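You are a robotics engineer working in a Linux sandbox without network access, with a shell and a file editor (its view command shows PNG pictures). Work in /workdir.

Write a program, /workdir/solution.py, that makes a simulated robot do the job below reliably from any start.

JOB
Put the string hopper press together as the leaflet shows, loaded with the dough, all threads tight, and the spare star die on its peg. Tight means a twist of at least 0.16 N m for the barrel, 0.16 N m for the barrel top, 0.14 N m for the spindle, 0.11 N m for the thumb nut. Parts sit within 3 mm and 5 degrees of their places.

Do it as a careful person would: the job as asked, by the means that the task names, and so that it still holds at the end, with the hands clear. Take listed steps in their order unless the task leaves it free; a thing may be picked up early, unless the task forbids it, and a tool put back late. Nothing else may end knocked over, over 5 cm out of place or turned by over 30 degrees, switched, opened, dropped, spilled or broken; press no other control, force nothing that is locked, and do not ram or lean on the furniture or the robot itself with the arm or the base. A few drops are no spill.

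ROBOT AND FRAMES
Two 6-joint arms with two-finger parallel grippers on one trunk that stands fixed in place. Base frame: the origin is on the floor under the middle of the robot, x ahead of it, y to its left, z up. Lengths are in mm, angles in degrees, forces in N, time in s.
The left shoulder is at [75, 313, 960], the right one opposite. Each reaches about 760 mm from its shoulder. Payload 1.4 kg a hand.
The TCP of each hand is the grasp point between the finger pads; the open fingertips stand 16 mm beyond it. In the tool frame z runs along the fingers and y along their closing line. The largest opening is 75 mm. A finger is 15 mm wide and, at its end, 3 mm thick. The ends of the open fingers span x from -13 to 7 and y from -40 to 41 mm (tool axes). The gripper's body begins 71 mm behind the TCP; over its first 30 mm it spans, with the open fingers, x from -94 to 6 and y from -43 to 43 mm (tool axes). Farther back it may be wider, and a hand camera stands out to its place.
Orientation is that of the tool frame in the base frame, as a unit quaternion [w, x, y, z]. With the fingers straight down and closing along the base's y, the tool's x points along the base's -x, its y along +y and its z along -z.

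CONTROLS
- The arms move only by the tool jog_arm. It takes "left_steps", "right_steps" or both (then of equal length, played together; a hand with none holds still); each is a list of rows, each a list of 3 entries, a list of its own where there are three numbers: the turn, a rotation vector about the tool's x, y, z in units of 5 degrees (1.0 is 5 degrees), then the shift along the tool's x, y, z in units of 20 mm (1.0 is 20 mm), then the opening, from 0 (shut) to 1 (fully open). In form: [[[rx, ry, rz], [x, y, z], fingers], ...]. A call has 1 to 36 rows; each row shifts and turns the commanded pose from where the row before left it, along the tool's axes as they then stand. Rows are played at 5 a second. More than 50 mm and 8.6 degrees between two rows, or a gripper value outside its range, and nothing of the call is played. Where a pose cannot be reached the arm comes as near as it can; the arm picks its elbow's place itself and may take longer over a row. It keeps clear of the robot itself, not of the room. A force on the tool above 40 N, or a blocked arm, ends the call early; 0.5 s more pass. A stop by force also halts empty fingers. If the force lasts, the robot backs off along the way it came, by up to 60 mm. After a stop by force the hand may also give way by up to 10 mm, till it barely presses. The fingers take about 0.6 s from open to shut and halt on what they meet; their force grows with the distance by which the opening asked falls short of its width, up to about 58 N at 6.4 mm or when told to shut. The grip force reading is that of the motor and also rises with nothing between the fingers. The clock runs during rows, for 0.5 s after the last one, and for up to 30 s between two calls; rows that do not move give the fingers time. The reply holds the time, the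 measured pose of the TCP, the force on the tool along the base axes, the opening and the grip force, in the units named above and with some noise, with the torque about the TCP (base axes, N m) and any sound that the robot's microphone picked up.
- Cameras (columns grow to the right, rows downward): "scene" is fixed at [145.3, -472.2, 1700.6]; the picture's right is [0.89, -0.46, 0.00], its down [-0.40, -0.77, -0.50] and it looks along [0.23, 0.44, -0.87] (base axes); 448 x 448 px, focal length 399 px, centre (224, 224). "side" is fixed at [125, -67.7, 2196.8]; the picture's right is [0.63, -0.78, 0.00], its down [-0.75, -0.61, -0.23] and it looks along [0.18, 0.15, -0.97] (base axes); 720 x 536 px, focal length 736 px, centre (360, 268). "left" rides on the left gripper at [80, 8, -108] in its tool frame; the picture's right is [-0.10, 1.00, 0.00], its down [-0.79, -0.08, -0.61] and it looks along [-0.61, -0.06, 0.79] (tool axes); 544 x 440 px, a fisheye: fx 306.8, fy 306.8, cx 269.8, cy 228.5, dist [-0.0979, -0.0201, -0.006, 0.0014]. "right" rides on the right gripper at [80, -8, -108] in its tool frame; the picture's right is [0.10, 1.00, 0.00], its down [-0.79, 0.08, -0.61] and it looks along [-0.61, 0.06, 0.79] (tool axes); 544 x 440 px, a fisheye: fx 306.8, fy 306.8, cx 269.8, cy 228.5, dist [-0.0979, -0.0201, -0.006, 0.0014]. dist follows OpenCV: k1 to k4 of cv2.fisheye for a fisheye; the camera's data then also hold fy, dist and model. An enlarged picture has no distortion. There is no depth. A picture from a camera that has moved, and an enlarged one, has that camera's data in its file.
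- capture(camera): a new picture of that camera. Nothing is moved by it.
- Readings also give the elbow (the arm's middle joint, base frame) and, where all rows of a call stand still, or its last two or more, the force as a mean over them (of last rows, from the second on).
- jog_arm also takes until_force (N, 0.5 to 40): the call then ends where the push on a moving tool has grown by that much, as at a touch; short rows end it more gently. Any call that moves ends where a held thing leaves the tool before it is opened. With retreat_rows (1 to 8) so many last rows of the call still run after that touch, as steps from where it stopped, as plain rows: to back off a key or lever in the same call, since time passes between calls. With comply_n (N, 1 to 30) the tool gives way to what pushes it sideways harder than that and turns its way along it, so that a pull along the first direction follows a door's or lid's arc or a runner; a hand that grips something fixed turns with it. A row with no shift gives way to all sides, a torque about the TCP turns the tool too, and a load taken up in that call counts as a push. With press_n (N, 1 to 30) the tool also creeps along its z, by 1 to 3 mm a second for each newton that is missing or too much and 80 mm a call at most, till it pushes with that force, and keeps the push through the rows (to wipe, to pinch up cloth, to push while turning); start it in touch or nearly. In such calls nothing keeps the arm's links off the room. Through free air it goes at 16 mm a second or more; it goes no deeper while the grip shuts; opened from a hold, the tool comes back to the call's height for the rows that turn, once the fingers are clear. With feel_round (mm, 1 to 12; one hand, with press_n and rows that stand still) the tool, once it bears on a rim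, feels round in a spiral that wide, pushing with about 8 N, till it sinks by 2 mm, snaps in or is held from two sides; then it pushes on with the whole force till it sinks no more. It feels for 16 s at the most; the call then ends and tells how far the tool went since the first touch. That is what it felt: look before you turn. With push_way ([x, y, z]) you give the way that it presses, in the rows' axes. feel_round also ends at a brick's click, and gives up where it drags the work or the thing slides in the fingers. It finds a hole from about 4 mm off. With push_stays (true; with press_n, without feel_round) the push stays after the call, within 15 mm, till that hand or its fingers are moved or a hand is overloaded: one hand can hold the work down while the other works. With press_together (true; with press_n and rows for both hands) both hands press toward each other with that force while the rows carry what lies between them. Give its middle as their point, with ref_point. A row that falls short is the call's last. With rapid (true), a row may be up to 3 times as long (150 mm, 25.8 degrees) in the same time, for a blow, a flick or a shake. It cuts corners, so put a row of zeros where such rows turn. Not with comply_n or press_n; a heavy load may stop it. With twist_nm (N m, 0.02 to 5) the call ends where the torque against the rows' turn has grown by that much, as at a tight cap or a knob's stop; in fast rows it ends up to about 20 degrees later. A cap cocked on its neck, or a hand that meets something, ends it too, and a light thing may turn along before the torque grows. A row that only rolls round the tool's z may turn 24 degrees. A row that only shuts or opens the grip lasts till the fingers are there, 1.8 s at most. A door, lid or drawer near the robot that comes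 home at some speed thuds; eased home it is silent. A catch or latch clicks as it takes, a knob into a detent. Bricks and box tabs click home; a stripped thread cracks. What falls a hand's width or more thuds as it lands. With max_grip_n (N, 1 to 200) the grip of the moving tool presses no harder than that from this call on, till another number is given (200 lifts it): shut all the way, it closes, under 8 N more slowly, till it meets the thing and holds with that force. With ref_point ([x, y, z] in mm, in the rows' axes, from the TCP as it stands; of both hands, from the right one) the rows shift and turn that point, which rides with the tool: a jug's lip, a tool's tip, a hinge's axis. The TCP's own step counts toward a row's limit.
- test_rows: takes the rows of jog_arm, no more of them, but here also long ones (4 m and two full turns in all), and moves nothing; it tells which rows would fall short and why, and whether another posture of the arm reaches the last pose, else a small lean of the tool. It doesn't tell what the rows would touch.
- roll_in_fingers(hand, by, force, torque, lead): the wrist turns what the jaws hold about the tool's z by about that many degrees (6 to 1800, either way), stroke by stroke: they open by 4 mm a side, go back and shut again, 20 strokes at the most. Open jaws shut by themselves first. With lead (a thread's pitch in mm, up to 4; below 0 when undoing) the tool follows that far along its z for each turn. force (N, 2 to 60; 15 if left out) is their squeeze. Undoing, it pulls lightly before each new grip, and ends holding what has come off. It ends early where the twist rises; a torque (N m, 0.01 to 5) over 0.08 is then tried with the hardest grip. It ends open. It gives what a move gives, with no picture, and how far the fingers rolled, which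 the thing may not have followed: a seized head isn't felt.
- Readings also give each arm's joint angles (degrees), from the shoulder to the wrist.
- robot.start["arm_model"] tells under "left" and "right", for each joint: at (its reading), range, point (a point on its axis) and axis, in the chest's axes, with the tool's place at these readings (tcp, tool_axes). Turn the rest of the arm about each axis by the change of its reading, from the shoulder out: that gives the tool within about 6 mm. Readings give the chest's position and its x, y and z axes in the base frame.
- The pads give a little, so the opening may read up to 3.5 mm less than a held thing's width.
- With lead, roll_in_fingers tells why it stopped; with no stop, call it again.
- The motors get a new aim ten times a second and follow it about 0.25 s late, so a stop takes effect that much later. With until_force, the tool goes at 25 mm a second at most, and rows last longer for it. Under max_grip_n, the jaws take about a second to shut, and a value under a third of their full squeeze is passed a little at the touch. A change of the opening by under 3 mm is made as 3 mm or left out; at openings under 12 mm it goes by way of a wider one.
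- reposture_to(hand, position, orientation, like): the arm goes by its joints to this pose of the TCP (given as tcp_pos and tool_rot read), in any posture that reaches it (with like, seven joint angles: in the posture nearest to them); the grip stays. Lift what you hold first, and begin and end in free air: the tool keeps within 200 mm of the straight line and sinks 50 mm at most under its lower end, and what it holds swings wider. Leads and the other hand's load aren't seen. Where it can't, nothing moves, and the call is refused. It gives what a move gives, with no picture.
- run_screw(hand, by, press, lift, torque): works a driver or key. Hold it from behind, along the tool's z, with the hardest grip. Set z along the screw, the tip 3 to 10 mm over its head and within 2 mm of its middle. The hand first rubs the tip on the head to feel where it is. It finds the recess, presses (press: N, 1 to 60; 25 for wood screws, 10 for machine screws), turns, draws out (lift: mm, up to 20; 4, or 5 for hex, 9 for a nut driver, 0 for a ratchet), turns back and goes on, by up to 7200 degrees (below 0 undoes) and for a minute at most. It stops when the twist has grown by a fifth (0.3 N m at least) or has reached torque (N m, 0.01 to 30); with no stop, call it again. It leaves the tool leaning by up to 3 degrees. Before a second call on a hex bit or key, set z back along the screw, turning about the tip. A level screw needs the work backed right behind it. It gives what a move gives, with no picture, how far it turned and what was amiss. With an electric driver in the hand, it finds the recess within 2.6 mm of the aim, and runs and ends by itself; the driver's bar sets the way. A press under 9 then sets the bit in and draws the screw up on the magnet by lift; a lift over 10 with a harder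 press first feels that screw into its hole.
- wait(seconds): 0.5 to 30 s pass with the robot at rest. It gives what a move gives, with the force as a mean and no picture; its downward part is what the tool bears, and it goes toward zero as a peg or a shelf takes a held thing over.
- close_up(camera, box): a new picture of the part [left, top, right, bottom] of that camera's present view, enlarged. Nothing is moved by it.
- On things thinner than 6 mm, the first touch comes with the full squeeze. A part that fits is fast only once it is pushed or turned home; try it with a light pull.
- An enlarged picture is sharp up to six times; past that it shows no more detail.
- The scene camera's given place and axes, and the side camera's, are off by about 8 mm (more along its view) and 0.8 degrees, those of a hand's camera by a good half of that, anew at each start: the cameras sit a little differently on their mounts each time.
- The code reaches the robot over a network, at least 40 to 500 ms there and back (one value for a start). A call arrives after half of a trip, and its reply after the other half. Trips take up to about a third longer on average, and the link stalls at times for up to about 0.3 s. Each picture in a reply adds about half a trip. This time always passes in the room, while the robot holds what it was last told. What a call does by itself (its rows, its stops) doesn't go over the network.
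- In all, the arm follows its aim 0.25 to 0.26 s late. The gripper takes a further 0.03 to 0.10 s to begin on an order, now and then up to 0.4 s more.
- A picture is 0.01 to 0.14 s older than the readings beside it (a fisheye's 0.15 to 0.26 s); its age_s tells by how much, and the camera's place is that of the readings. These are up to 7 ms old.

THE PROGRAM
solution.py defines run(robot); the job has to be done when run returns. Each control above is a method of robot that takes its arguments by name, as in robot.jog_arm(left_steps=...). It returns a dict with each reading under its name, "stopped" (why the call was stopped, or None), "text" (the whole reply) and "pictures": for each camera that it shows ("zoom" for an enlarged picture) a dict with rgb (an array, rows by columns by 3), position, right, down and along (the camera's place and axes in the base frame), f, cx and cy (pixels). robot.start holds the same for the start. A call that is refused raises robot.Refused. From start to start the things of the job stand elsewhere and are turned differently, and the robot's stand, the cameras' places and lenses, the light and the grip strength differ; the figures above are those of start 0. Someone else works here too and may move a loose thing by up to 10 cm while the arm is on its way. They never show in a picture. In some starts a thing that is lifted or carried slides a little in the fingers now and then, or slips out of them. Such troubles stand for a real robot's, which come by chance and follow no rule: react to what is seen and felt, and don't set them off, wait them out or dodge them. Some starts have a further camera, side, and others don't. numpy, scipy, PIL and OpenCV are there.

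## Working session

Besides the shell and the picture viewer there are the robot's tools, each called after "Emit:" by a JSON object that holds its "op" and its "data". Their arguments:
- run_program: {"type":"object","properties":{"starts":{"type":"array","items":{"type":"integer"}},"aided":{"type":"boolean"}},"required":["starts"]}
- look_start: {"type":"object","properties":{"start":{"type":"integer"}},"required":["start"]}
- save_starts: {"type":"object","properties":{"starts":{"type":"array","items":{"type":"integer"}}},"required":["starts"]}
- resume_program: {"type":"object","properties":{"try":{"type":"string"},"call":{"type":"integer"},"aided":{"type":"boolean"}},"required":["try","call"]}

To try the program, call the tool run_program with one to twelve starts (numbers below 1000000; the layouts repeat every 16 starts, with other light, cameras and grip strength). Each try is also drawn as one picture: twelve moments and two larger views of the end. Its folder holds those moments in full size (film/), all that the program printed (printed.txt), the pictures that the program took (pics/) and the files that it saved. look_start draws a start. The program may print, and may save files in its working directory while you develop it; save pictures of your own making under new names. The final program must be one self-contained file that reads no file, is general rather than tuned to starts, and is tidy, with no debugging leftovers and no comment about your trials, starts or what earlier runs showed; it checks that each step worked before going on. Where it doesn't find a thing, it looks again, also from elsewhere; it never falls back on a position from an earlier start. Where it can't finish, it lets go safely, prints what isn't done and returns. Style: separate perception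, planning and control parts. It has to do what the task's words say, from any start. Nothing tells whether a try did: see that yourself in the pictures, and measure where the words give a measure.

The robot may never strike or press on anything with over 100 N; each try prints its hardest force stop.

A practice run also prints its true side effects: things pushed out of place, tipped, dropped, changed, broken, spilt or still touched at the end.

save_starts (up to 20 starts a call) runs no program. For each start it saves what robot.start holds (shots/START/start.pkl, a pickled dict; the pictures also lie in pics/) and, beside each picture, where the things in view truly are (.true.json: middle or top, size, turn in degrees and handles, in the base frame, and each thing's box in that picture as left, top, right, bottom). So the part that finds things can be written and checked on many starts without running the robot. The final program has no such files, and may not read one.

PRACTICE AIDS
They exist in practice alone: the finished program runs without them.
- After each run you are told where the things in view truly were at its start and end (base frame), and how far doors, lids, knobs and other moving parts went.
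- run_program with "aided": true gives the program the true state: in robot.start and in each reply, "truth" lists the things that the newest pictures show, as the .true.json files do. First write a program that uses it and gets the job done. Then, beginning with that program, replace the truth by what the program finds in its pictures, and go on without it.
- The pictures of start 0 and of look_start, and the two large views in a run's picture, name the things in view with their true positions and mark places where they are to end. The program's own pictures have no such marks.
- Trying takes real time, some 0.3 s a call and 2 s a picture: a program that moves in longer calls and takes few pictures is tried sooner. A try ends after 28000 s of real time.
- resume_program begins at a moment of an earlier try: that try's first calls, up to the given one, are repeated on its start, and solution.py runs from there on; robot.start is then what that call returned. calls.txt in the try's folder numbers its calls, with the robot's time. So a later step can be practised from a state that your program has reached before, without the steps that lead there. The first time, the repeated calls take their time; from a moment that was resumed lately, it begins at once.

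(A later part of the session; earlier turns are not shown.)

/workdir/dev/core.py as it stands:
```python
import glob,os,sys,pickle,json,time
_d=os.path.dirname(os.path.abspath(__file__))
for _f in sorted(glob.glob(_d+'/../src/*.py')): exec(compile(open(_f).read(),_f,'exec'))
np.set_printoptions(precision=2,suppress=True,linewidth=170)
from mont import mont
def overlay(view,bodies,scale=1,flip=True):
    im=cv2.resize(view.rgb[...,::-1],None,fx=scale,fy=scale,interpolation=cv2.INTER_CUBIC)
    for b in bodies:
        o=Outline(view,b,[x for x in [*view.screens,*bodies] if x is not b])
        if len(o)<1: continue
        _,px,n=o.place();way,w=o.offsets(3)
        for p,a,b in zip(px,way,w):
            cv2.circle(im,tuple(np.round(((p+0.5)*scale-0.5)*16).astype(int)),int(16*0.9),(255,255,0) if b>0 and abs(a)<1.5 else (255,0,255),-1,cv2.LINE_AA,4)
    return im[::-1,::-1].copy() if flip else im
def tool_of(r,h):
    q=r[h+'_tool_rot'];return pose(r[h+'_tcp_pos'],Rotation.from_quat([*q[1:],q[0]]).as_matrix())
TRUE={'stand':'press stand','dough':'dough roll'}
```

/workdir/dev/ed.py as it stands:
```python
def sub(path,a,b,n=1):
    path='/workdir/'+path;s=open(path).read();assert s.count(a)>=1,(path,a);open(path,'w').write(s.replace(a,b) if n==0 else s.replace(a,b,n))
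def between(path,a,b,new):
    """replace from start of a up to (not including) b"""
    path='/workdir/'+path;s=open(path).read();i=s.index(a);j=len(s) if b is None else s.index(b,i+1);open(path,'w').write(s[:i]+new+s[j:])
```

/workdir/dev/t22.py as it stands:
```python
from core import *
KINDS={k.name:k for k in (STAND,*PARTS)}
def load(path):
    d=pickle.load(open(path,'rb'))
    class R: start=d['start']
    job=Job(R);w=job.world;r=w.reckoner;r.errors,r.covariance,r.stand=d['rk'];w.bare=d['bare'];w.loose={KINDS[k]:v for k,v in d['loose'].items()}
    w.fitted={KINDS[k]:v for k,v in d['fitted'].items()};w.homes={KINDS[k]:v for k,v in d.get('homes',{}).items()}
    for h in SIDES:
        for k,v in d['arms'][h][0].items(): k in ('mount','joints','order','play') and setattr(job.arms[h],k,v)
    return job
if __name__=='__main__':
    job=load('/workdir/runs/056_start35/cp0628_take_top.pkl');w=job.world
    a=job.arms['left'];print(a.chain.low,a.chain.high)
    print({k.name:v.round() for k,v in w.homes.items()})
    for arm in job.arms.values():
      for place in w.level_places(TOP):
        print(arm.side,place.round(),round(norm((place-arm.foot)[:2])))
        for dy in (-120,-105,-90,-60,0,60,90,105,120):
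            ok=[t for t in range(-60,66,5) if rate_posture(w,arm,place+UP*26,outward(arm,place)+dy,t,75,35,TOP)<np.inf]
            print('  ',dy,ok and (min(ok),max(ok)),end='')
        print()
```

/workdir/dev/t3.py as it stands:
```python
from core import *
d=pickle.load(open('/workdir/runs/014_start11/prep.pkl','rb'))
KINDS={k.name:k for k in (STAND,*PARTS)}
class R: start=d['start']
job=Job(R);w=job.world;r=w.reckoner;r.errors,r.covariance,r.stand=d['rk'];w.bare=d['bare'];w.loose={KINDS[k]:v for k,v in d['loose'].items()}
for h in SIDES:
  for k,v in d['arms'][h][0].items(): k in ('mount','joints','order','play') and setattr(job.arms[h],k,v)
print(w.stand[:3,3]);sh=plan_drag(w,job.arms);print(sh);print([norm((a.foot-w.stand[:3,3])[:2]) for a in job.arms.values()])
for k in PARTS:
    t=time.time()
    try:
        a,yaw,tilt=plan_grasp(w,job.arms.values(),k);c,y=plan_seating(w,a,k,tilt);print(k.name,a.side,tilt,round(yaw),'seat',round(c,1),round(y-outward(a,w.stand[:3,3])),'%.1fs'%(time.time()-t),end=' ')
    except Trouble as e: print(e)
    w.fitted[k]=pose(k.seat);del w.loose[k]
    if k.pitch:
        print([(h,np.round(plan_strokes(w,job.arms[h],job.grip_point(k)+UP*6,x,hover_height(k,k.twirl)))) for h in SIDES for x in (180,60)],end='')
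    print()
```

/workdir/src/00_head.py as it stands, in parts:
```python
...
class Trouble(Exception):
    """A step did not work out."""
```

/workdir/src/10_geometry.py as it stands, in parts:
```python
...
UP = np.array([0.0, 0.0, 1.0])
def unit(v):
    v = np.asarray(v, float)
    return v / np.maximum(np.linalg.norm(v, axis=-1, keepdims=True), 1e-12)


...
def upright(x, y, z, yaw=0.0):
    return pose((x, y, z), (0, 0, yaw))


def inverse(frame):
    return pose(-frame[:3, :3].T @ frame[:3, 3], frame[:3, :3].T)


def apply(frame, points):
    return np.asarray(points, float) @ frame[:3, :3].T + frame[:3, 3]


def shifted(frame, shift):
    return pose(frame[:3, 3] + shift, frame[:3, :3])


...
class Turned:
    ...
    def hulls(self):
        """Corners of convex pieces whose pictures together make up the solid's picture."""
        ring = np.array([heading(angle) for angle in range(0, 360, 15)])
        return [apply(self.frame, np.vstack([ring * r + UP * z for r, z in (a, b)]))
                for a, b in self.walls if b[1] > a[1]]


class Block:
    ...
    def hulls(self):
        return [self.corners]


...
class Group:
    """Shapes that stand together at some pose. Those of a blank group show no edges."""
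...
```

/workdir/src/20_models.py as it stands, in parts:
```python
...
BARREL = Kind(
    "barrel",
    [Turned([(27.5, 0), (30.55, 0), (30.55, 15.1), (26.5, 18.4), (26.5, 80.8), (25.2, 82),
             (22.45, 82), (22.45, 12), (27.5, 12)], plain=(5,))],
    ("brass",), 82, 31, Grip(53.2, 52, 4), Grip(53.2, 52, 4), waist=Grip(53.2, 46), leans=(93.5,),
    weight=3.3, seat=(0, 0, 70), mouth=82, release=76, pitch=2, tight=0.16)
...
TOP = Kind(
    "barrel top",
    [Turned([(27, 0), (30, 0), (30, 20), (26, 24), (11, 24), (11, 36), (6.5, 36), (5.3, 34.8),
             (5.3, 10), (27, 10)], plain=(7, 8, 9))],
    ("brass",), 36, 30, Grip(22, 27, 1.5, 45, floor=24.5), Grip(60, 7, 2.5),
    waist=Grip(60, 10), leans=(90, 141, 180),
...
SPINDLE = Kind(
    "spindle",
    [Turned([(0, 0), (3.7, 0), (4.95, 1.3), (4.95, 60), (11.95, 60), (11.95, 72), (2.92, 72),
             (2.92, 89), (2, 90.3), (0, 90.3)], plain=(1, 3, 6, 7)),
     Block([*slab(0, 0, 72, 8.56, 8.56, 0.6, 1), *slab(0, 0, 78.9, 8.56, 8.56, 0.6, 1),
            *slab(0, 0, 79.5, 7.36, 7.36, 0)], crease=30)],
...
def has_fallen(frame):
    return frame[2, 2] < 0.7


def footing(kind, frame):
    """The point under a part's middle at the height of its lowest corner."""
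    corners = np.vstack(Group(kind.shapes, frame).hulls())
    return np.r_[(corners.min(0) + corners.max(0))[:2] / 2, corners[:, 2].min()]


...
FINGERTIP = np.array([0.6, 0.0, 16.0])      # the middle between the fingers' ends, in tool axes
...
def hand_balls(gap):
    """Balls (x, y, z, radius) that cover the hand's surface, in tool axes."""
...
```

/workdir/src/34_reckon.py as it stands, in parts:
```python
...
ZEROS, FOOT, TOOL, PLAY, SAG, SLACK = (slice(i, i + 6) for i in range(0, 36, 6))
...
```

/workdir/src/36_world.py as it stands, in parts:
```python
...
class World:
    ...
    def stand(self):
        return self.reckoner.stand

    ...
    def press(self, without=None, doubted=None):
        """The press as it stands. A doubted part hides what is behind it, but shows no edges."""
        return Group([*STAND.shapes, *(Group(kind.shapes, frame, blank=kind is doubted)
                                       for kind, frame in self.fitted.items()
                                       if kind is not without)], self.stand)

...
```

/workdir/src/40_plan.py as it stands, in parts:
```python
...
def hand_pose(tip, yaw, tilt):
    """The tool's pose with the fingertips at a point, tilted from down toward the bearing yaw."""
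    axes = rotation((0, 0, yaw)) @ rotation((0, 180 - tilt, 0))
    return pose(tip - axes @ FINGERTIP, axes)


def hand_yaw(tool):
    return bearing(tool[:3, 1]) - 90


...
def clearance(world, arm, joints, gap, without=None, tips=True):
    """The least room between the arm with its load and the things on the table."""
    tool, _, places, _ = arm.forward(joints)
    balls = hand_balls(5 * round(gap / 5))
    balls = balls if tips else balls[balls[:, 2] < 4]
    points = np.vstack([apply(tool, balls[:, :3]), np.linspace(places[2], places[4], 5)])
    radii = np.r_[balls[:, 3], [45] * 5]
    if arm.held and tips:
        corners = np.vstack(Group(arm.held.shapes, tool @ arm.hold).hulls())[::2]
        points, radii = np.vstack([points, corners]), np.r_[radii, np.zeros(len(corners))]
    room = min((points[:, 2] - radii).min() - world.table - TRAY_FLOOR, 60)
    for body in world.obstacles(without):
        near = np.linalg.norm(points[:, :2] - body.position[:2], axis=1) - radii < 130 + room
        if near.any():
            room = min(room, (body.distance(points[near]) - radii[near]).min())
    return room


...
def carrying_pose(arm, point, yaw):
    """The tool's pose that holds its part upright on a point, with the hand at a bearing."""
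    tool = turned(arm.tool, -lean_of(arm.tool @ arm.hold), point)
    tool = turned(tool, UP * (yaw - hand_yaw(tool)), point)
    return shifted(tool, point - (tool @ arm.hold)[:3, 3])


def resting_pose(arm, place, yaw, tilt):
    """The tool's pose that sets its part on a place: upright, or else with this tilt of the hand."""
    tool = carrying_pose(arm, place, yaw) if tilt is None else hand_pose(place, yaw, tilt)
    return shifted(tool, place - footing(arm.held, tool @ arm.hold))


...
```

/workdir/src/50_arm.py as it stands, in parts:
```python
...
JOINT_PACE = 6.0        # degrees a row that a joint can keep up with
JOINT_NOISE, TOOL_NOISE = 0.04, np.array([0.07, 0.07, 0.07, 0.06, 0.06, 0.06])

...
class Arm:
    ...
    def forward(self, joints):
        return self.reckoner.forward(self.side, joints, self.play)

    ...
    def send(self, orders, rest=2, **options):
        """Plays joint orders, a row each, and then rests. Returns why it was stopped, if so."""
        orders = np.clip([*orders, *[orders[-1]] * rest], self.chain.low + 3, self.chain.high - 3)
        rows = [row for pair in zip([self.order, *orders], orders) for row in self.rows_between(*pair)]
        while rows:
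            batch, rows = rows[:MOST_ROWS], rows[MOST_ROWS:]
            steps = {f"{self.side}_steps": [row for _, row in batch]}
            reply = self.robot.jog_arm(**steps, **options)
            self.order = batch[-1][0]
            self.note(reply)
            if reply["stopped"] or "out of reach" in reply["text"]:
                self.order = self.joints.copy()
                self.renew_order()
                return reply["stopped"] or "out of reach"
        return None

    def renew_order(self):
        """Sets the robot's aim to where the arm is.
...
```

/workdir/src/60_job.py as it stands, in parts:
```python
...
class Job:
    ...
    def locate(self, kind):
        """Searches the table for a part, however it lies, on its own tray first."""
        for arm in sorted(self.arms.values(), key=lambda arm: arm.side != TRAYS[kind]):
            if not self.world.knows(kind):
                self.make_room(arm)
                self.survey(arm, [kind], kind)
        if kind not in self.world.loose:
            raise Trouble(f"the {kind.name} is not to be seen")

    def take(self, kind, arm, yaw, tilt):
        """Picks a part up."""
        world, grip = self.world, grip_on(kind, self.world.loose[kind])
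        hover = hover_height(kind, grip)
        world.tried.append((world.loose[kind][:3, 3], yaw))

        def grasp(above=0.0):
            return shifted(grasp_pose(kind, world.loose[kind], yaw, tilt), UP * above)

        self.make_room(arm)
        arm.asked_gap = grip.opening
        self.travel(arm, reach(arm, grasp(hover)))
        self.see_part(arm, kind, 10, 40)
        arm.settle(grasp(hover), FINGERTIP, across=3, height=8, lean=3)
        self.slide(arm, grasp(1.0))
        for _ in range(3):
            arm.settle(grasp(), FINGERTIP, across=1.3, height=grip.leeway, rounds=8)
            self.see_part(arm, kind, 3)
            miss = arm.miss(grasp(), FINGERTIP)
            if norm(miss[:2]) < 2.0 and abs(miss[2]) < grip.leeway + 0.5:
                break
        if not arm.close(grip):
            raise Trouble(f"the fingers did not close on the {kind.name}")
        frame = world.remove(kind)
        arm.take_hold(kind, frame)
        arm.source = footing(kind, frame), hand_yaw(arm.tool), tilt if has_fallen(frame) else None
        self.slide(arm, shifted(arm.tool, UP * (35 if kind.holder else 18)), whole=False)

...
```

View /workdir/runs/061_start35/film.png

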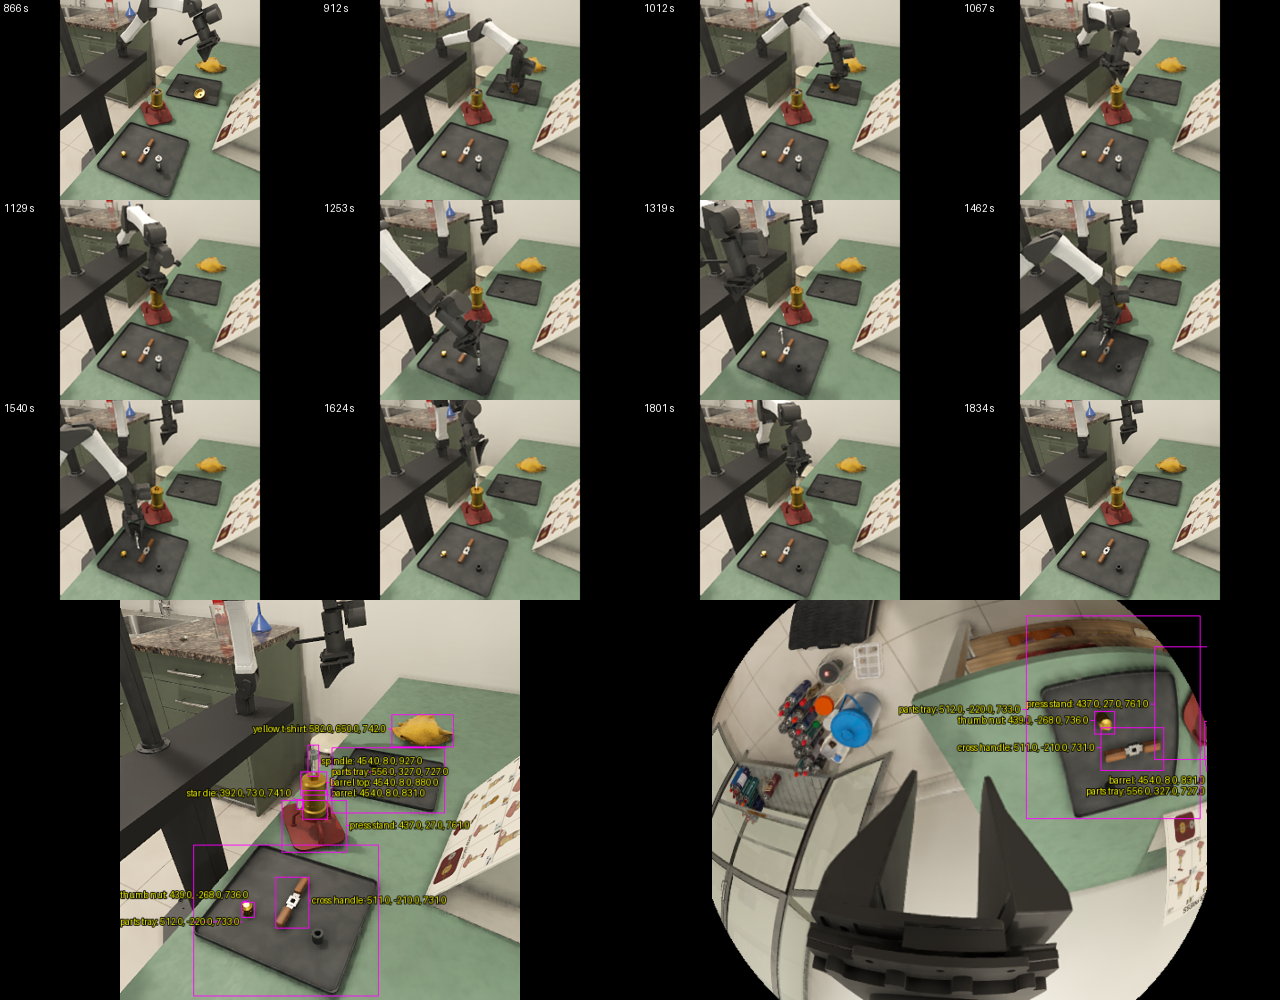

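```bash
cd /workdir/dev; cat > t25.py <<'P'
from t22 import *
job=load('/workdir/runs/061_start35/cp0783_take_spindle.pkl');w=job.world;a=job.arms['right']
for j in ([39.1,46.3,94.8,46.1,120.3,-88.7],[39.4,47.7,93.9,41.2,120.7,-88.9],[39.3,47.8,94.3,40.2,120.8,-88.9]):
    j=np.array(j);tool,_,pl,_=a.forward(j)
    P=np.vstack(w.press().hulls());L=apply(inverse(tool),P)
    print('clear',clearance(w,a,j,23,SPINDLE,tips=False),'tip',apply(tool,FINGERTIP))
    print(apply(inverse(tool),pl).round())
    for name,S in (('top',Group(TOP.shapes,w.stand@w.fitted[TOP])),('barrel',Group(BARREL.shapes,w.stand@w.fitted[BARREL]))):
        L=apply(inverse(tool),np.vstack(S.hulls()));r=np.hypot(L[:,0]+44,L[:,1]);i=r.argmin();print(name,r[i],L[i])
P
python3 t25.py; python3 - <<'P'
import cv2
a=cv2.imread('/workdir/runs/061_start35/film/00_866s.png');b=cv2.imread('/workdir/runs/061_start35/film/07_1462s.png');c=cv2.imread('/workdir/runs/061_start35/film/01_912s.png');print(a.shape)
import numpy as np
cv2.imwrite('/tmp/m.jpg',np.hstack([cv2.resize(x[:300,100:400],None,fx=2,fy=2,interpolation=cv2.INTER_CUBIC) for x in (a,b,c)]))
P
```

```text
clear 6.926599209229742 tip [ 452.31 -128.08  778.69]
[[ -12.  418. -153.]
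 [   7.  398. -189.]
 [  77.  196. -344.]
 [ -14.    1. -212.]
 [ -54.  -33. -147.]
 [ -50.    6. -112.]]
top 82.16486263754453 [ -45.73  -82.15 -129.45]
barrel 85.716499542218 [ -47.06  -85.66 -117.34]
clear -0.8509208887085578 tip [ 466.99 -114.51  773.37]
[[   7.  425. -186.]
 [  25.  402. -221.]
 [  85.  184. -358.]
 [ -14.    4. -212.]
 [ -54.  -31. -147.]
 [ -50.    8. -112.]]
top 69.94651018423082 [ -45.73  -69.93 -107.34]
barrel 71.04289043381691 [-69.32 -66.38 -55.43]
clear -0.922216366246488 tip [ 468.03 -114.88  771.58]
[[  10.  424. -191.]
 [  28.  401. -226.]
 [  87.  181. -360.]
 [ -14.    4. -212.]
 [ -54.  -31. -147.]
 [ -50.    9. -112.]]
top 70.04271935373323 [ -45.86  -70.02 -108.99]
barrel 70.74052869342113 [-69.5  -65.98 -57.13]
(400, 640, 3)
```

View /tmp/m.jpg

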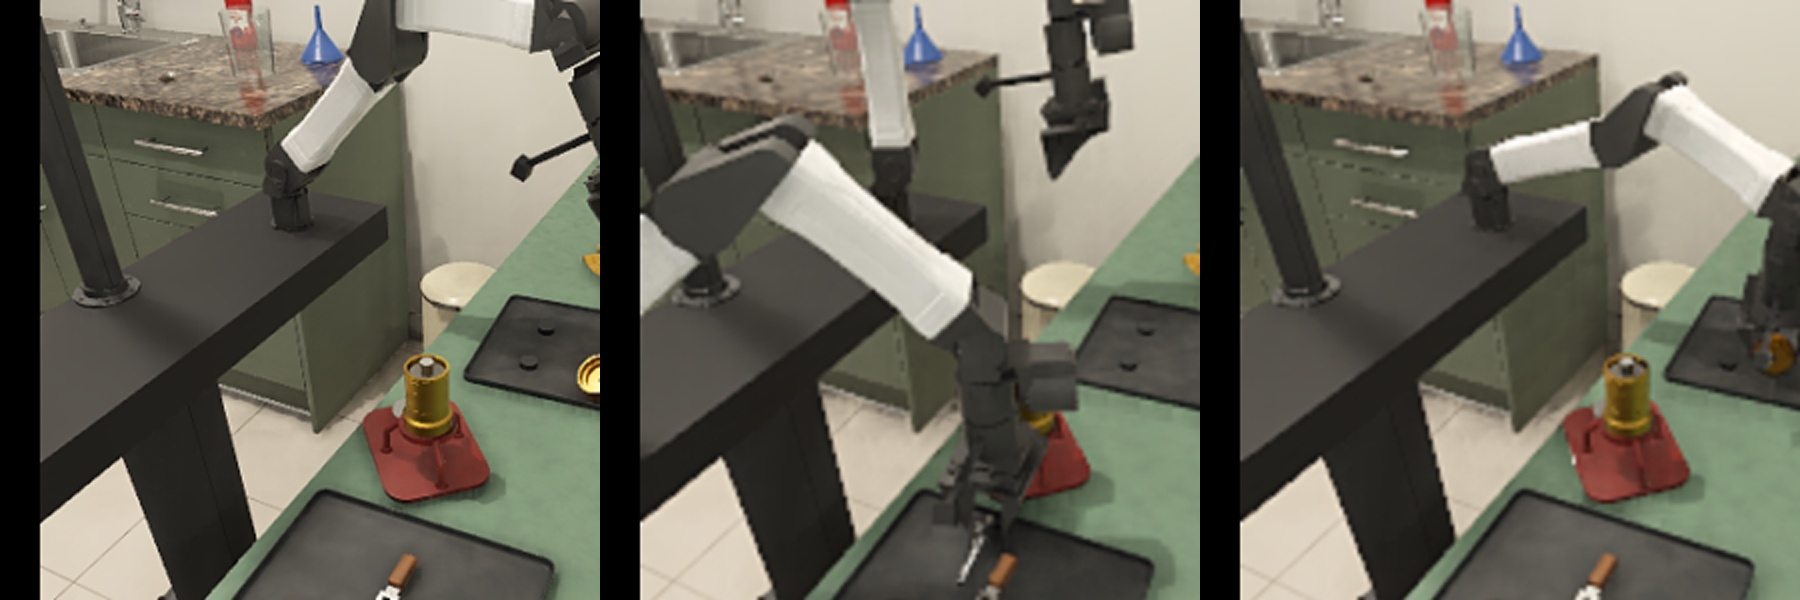

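```bash
cd /workdir; cat > /tmp/e.py <<'P'
import sys; sys.path.insert(0,'/workdir/dev')
from ed import *
sub('src/40_plan.py','''    tool, _, places, _ = arm.forward(joints)
    balls = hand_balls(5 * round(gap / 5))
    balls = balls if tips else balls[balls[:, 2] < 4]
    points = np.vstack([apply(tool, balls[:, :3]), np.linspace(places[2], places[4], 5)])
    radii = np.r_[balls[:, 3], [45] * 5]
''','''    tool, _, places, _ = arm.forward(joints)
    balls = hand_balls(5 * round(gap / 5))
    balls = balls if tips else balls[balls[:, 2] < 4]
    motor = places[4] + 25 * unit(np.cross(tool[:3, 2], np.cross(places[4] - places[5], tool[:3, 2])))
    points = np.vstack([apply(tool, balls[:, :3]), np.linspace(places[2], places[4], 5), motor])
    radii = np.r_[balls[:, 3], [45] * 5, 52]
''')
sub('src/40_plan.py','''    """The tool's pose that sets its part on a place: upright, or else with this tilt of the hand."""
    tool = carrying_pose(arm, place, yaw) if tilt is None else hand_pose(place, yaw, tilt)
    return shifted(tool, place - footing(arm.held, tool @ arm.hold))
''','''    """The tool's pose that sets its part on a place: upright, or else with this tilt."""
    if tilt is None:
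        return carrying_pose(arm, place, yaw)
    tool = hand_pose(place, yaw, tilt)
    return shifted(tool, UP * (place - footing(arm.held, tool @ arm.hold)))
''')
sub('src/60_job.py','''        arm.source = footing(kind, frame), hand_yaw(arm.tool), tilt if has_fallen(frame) else None
''','''        place = footing(kind, frame)
        arm.source = place, hand_yaw(arm.tool), tilt if has_fallen(frame) else None
''')
sub('src/50_arm.py','''            if reply["stopped"] or "out of reach" in reply["text"]:
                self.order = self.joints.copy()
                self.renew_order()
                return reply["stopped"] or "out of reach"
''','''            stopped = reply["stopped"] or next((w for w in WARNINGS if w in reply["text"]), None)
            if stopped:
                self.order = self.joints.copy()
                self.renew_order()
                return stopped
''')
sub('src/50_arm.py','''JOINT_NOISE, TOOL''','''WARNINGS = ("out of reach", "leant on something")
JOINT_NOISE, TOOL''')
sub('src/60_job.py','''        if kind not in self.world.loose:
            raise Trouble(f"the {kind.name} is not to be seen")
''','''        if kind not in self.world.loose:
            if kind in self.world.homes:    # it may be in the press, which the next attempt checks
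                self.world.fitted[kind] = upright(*kind.seat)
            raise Trouble(f"the {kind.name} is not to be seen")
''')
P
python3 /tmp/e.py; cd dev; python3 t25.py | grep clear; python3 t3.py | cut -c1-60; cd ..; awk -F'[][]' '$2>=172 && $2<=353' runs/055_start35/dev.log | grep -v "fit_hold\|search_stand\|relax" | awk '{ $0=substr($0,1,135); print }' | head -64
```

```text
clear -22.749592717647698 tip [ 452.31 -128.08  778.69]
clear -29.315710319955066 tip [ 466.99 -114.51  773.37]
clear -29.79730796141334 tip [ 468.03 -114.88  771.58]
[418.36 124.06 717.76]
None
[399.13389707544565, 555.1418686139951]
star die left 10 24 seat 6.0 -87 0.3s 
brass die left 0 8 seat 2.8 0 0.1s 
barrel left 35 -34 seat 0.0 60 1.0s [('left', array([  10., 
dough left 10 21 seat 0.0 0 0.0s 
piston left 10 -45 seat 3.9 0 1.4s 
barrel top left 10 9 seat 0.0 60 0.0s [('left', array([  10.
spindle right 45 17 seat 5.0 20 0.9s [('left', array([  10.,
cross handle left 35 273 seat 3.7 323 0.9s 
thumb nut left 25 -52 seat 0.0 60 0.8s [('left', array([ 20.
[172] fit fix_hand sup 0.93 d [-0.56  2.84  0.68  0.56 -0.05 -0.04] sd [0.12 0.18 0.25 0.11 0.12 0.12]
[172] WATCH bring barrel  off [ 3. -6.] z 99 yaw 18 tilt 2 stand [453.   8.] -47 78.08053985349744
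[173] r follow<slide t272 tip [478.2  27.9 855.2] lag [-0.06 -0.98  0.58 -1.07 -0.41 -0.38] mv [-0.28 -1.62  6.76 -6.53 -2.25 -0.42] ga
[174] r settle<line_up t273 tip [479.2  28.2 855.4] lag [-0.06 -0.01  0.04 -0.76  0.06 -0.  ] mv [ 0.06  0.02 -0.04 -0.17  0.35  0.01] 
[176] r settle<line_up t275 tip [479.   28.8 855.1] lag [-0.09  0.01 -0.12 -0.39  0.    0.  ] mv [ 0.09 -0.01  0.12 -0.48 -0.    0.  ] 
[177] r settle<line_up t276 tip [479.4  28.8 855.5] lag [-0.1  -0.    0.01 -0.61  0.37  0.01] mv [ 0.    0.01 -0.13  0.05  0.1  -0.01] 
[178] r settle<line_up t277 tip [480.   27.9 855. ] lag [ 0.   -0.04 -0.   -0.63  0.35  0.02] mv [-0.1   0.04  0.01 -0.01  0.03 -0.01] 
[179] r settle<line_up t278 tip [479.7  28.7 855.2] lag [-0.02 -0.07  0.04 -0.77 -0.21  0.  ] mv [ 0.03  0.03 -0.04 -0.04 -0.21  0.02] 
[180] r settle<line_up t279 tip [480.5  29.3 855.3] lag [-0.02 -0.   -0.11 -0.44  0.01 -0.07] mv [ 0.   -0.06  0.15 -0.42 -0.01  0.08] 
[181] r settle<line_up t280 tip [479.8  28.5 854.9] lag [-0.05 -0.02 -0.09  0.14  0.17 -0.01] mv [ 0.03  0.01 -0.02  0.27  0.21 -0.07] 
[182] r settle<line_up t282 tip [479.8  28.7 855. ] lag [-0.06 -0.03 -0.06 -0.45  0.03 -0.01] mv [ 0.    0.01 -0.03 -0.   -0.03  0.01] 
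[184] fit fix_hand sup 0.94 d [ 0.33  2.03 -0.36  0.47 -0.23 -0.02] sd [0.07 0.16 0.16 0.07 0.07 0.06]
[185] r settle<line_up t284 tip [479.1  27.9 855.6] lag [-0.01 -0.05  0.08 -0.67 -0.34 -0.08] mv [ 0.01  0.05 -0.08  0.04 -0.17  0.08] 
[186] r settle<line_up t285 tip [479.3  27.7 855.6] lag [ 0.   -0.05  0.08 -0.76 -0.08 -0.08] mv [-0.01 -0.   -0.01 -0.    0.07 -0.  ] 
[187] r settle<line_up t286 tip [480.   29.3 855.9] lag [-0.03 -0.05  0.03 -0.52 -0.16 -0.09] mv [ 0.03  0.01  0.06 -0.36 -0.24  0.01] 
[188] r settle<line_up t287 tip [479.5  28.2 855.5] lag [-0.   -0.05  0.04 -0.3   0.3   0.03] mv [-0.03 -0.   -0.01  0.29  0.13 -0.12] 
[189] r settle<line_up t288 tip [479.4  28.5 855.4] lag [-0.03 -0.02 -0.05 -0.37  0.    0.02] mv [ 0.03 -0.04  0.09 -0.13 -0.    0.01] 
[190] r settle<line_up t289 tip [479.8  28.4 855.5] lag [-0.01 -0.06  0.04 -0.5  -0.03  0.03] mv [-0.02  0.04 -0.09  0.04  0.03 -0.01] 
[192] fit fix_hand sup 0.95 d [ 0.89  0.04 -0.04  0.1  -0.13 -0.04] sd [0.07 0.16 0.15 0.06 0.06 0.06]
[193] r settle<line_up t291 tip [479.   28.7 855.4] lag [-0.07 -0.07  0.07 -0.62 -0.29 -0.04] mv [ 0.07  0.07 -0.07  0.03 -0.09  0.04] 
[194] r settle<line_up t292 tip [479.8  27.9 855.4] lag [-0.03 -0.09  0.13 -0.76  0.23  0.01] mv [-0.05  0.02 -0.06  0.04  0.21 -0.04] 
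[195] r settle<line_up t293 tip [479.3  28.4 855.8] lag [-0.03 -0.04  0.09 -0.83 -0.21 -0.05] mv [ 0.01 -0.05  0.04 -0.01 -0.21  0.06] 
[196] r settle<line_up t294 tip [480.4  29.  855.6] lag [-0.02 -0.03 -0.04 -0.54  0.   -0.06] mv [-0.01 -0.01  0.13 -0.44 -0.    0.01] 
[198] fit fix_hand sup 0.94 d [-0.04  0.24 -0.06  0.06 -0.02  0.02] sd [0.06 0.14 0.14 0.05 0.05 0.05]
[199] r sink<enter t299 tip [477.5  26.9 850.8] lag [ 0.02  1.63 -0.29 -0.14 -0.02 -0.01] mv [-0.02  0.27  0.28  0.09  0.02 -0.  ] gap 
[200] fit fix_hand sup 0.95 d [-1.19 -0.44 -0.87 -0.05  0.15  0.01] sd [0.06 0.13 0.13 0.05 0.04 0.05]
[201] r sink<enter t301 tip [478.7  27.  853.2] lag [ 0.05 -1.01 -0.08  0.03  0.02  0.03] mv [-0.05 -0.19  0.08 -0.02 -0.02 -0.03] gap 
[202] r follow<slide t303 tip [479.4  27.8 854.9] lag [-0.06 -0.84 -0.   -0.58 -0.49 -0.06] mv [-0.03 -0.32  0.3  -0.48 -0.18  0.13] ga
[203] r settle<line_up t304 tip [479.3  28.1 854.8] lag [-0.03 -0.68 -0.16 -0.38  0.    0.04] mv [ 0.03 -0.06  0.16 -0.18 -0.   -0.03] 
[204] r settle<line_up t305 tip [479.5  28.2 855.1] lag [-0.03 -1.03 -0.01 -0.6   0.01  0.03] mv [ 0.01  0.05 -0.14  0.09 -0.    0.  ] 
[205] r settle<line_up t306 tip [480.6  29.  857.8] lag [-0.05 -0.79 -0.22 -0.19 -0.03  0.03] mv [ 0.02 -0.4   0.21 -0.39  0.03  0.01] 
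[207] fit fix_hand sup 0.95 d [ 0.68 -0.06 -0.43  0.06 -0.08 -0.06] sd [0.06 0.15 0.14 0.05 0.05 0.05]
[208] r settle<line_up t309 tip [479.8  28.5 857. ] lag [ 0.   -0.05  0.11 -0.55 -0.    0.  ] mv [-0.    0.05 -0.11  0.07  0.   -0.  ] 
[209] r settle<line_up t310 tip [479.8  28.5 857. ] lag [ 0.   -0.05  0.11 -0.6  -0.    0.  ] mv [0. 0. 0. 0. 0. 0.] gap 51.9 37.1 f [ 
[210] r settle<line_up t311 tip [479.8  28.7 857.1] lag [-0.01 -0.06  0.14 -0.76  0.   -0.  ] mv [ 0.01  0.01 -0.03  0.02 -0.01  0.01] 
[211] r settle<line_up t312 tip [480.7  29.6 857.6] lag [-0.05  0.02  0.03 -0.47 -0.01 -0.01] mv [ 0.04 -0.07  0.11 -0.39  0.02  0.01] 
[212] r settle<line_up t313 tip [478.4  27.3 855.8] lag [-0.01 -0.03 -0.06 -0.2   0.26  0.08] mv [-0.04  0.04  0.08  0.63  0.13 -0.09] 
[213] r settle<line_up t314 tip [479.9  28.2 856.4] lag [ 0.02  0.04 -0.18 -0.29  0.08 -0.03] mv [-0.03 -0.06  0.13 -0.54 -0.08  0.11] 
[214] r settle<line_up t315 tip [480.2  28.3 856.5] lag [ 0.03 -0.01 -0.07 -0.52  0.08 -0.03] mv [-0.01  0.05 -0.12  0.06  0.   -0.01] 
[216] fit fix_hand sup 0.95 d [ 0.18 -0.01 -0.03  0.04 -0.03  0.  ] sd [0.06 0.16 0.15 0.06 0.05 0.06]
[217] r settle<line_up t317 tip [479.2  28.  856.2] lag [-0.    0.01 -0.01 -0.55 -0.27 -0.1 ] mv [ 0.   -0.01  0.01 -0.01 -0.11  0.1 ] 
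[218] r settle<line_up t318 tip [479.3  28.2 856.3] lag [-0.02 -0.05  0.12 -0.81  0.   -0.11] mv [ 0.01  0.06 -0.13  0.09 -0.    0.  ] 
[219] r settle<line_up t319 tip [479.1  28.4 856.4] lag [-0.04 -0.04  0.13 -0.83  0.01 -0.11] mv [ 0.02 -0.01 -0.01  0.   -0.01  0.01] 
[220] r settle<line_up t320 tip [480.3  28.1 856.4] lag [-0.01  0.04 -0.04 -0.62  0.19 -0.1 ] mv [-0.03 -0.08  0.17 -0.34  0.21 -0.01] 
[222] fit fix_hand sup 0.95 d [-0.14  0.35  0.05  0.06  0.01 -0.02] sd [0.06 0.14 0.14 0.05 0.05 0.05]
[223] r settle<line_up t322 tip [479.2  27.7 856.1] lag [ 0.01  0.02 -0.   -0.58 -0.29 -0.  ] mv [-0.01 -0.02  0.   -0.01 -0.15 -0.  ] 
[224] r settle<line_up t324 tip [479.6  27.8 856.1] lag [-0.01 -0.08  0.18 -0.83 -0.07 -0.  ] mv [ 0.01  0.1  -0.19  0.11  0.07  0.  ] 
[225] r settle<line_up t324 tip [479.6  27.8 856.2] lag [-0.01 -0.07  0.18 -0.82 -0.07 -0.  ] mv [-0.   -0.01 -0.    0.01 -0.    0.  ] 
[226] r settle<line_up t326 tip [480.4  28.9 856.7] lag [-0.05  0.04 -0.01 -0.44 -0.06  0.01] mv [ 0.04 -0.11  0.2  -0.49 -0.02 -0.01] 
[227] r settle<line_up t327 tip [478.   27.  855.3] lag [-0.02 -0.01 -0.03 -0.3  -0.08 -0.01] mv [-0.03  0.05  0.01  0.68  0.03  0.01] 
[228] r settle<line_up t328 tip [478.8  27.7 855.4] lag [-0.04  0.05 -0.2  -0.46 -0.07  0.04] mv [ 0.02 -0.06  0.17 -0.41 -0.02 -0.05] 
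[229] r settle<line_up t329 tip [478.9  27.8 855.5] lag [-0.04  0.03 -0.13 -0.67 -0.07  0.03] mv [ 0.    0.02 -0.06  0.03  0.    0.  ] 
[230] r settle<line_up t330 tip [479.   27.8 855.6] lag [-0.04  0.04 -0.12 -0.76 -0.07  0.04] mv [-0.01 -0.01 -0.01 -0.    0.   -0.  ] 
[232] fit fix_hand sup 0.95 d [-0.14  0.42  0.02  0.02 -0.05  0.02] sd [0.06 0.15 0.15 0.06 0.05 0.06]
[233] r settle<line_up t332 tip [479.5  27.8 855.6] lag [-0.    0.07 -0.15 -0.34  0.01 -0.02] mv [ 0.   -0.06  0.15 -0.46 -0.01  0.03] 
[235] r settle<line_up t334 tip [478.9  27.1 855.2] lag [ 0.02  0.01 -0.   -0.65 -0.33 -0.  ] mv [-0.02 -0.02  0.    0.01 -0.17 -0.  ] 
[236] r settle<line_up t335 tip [479.   27.4 855.2] lag [ 0.01 -0.02  0.06 -0.81 -0.4  -0.01] mv [ 0.01  0.04 -0.07  0.02 -0.    0.01] 
[237] r settle<line_up t336 tip [479.5  28.2 855.8] lag [ 0.01  0.06 -0.04 -0.59 -0.37  0.08] mv [ 0.   -0.08  0.11 -0.29 -0.15 -0.09] 
[239] fit fix_hand sup 0.96 d [ 0.66 -0.21 -0.08  0.06 -0.06 -0.02] sd [0.06 0.16 0.15 0.06 0.05 0.06]
[240] r sink<enter t340 tip [476.5  26.4 852.2] lag [-0.04  1.65 -0.23 -0.38 -0.09 -0.05] mv [0.04 0.23 0.22 0.31 0.09 0.04] gap 51.9 3
[241] fit fix_hand sup 0.94 d [-0.38  0.25  0.11  0.01  0.03  0.01] sd [0.06 0.14 0.13 0.05 0.04 0.05]
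[242] r sink<enter t343 tip [476.1  26.  852.8] lag [ 0.02 -1.06 -0.11 -0.1   0.1   0.  ] mv [-0.02 -0.14  0.11  0.09 -0.09 -0.01] gap 
[243] r follow<slide t344 tip [479.   28.1 859.9] lag [-0.15  0.99 -0.63 -0.11 -0.47 -0.52] mv [-0.37  1.23 -3.79  3.62 -1.61 -4.19] ga
[244] r settle<line_up t345 tip [479.6  28.8 859.6] lag [-0.03  0.9  -0.19 -0.4   0.   -0.09] mv [ 0.03 -0.02  0.19 -0.43 -0.    0.09] 
```

```bash
cd /workdir && ls && wc src/*.py
```

```text
__pycache__
dev
pics
runs
shots
solution.py
src
start0
    21     91    620 src/00_head.py
   307   1561  11874 src/10_geometry.py
   205   1475  10198 src/20_models.py
    41    232   2014 src/25_chain.py
   262   1507  12628 src/30_fit.py
   161    986   7775 src/32_search.py
    88    512   4312 src/34_reckon.py
   271   1625  13654 src/36_world.py
   377   2341  17074 src/40_plan.py
   292   1565  13748 src/50_arm.py
   578   2943  26997 src/60_job.py
  2603  14838 120894 total
```

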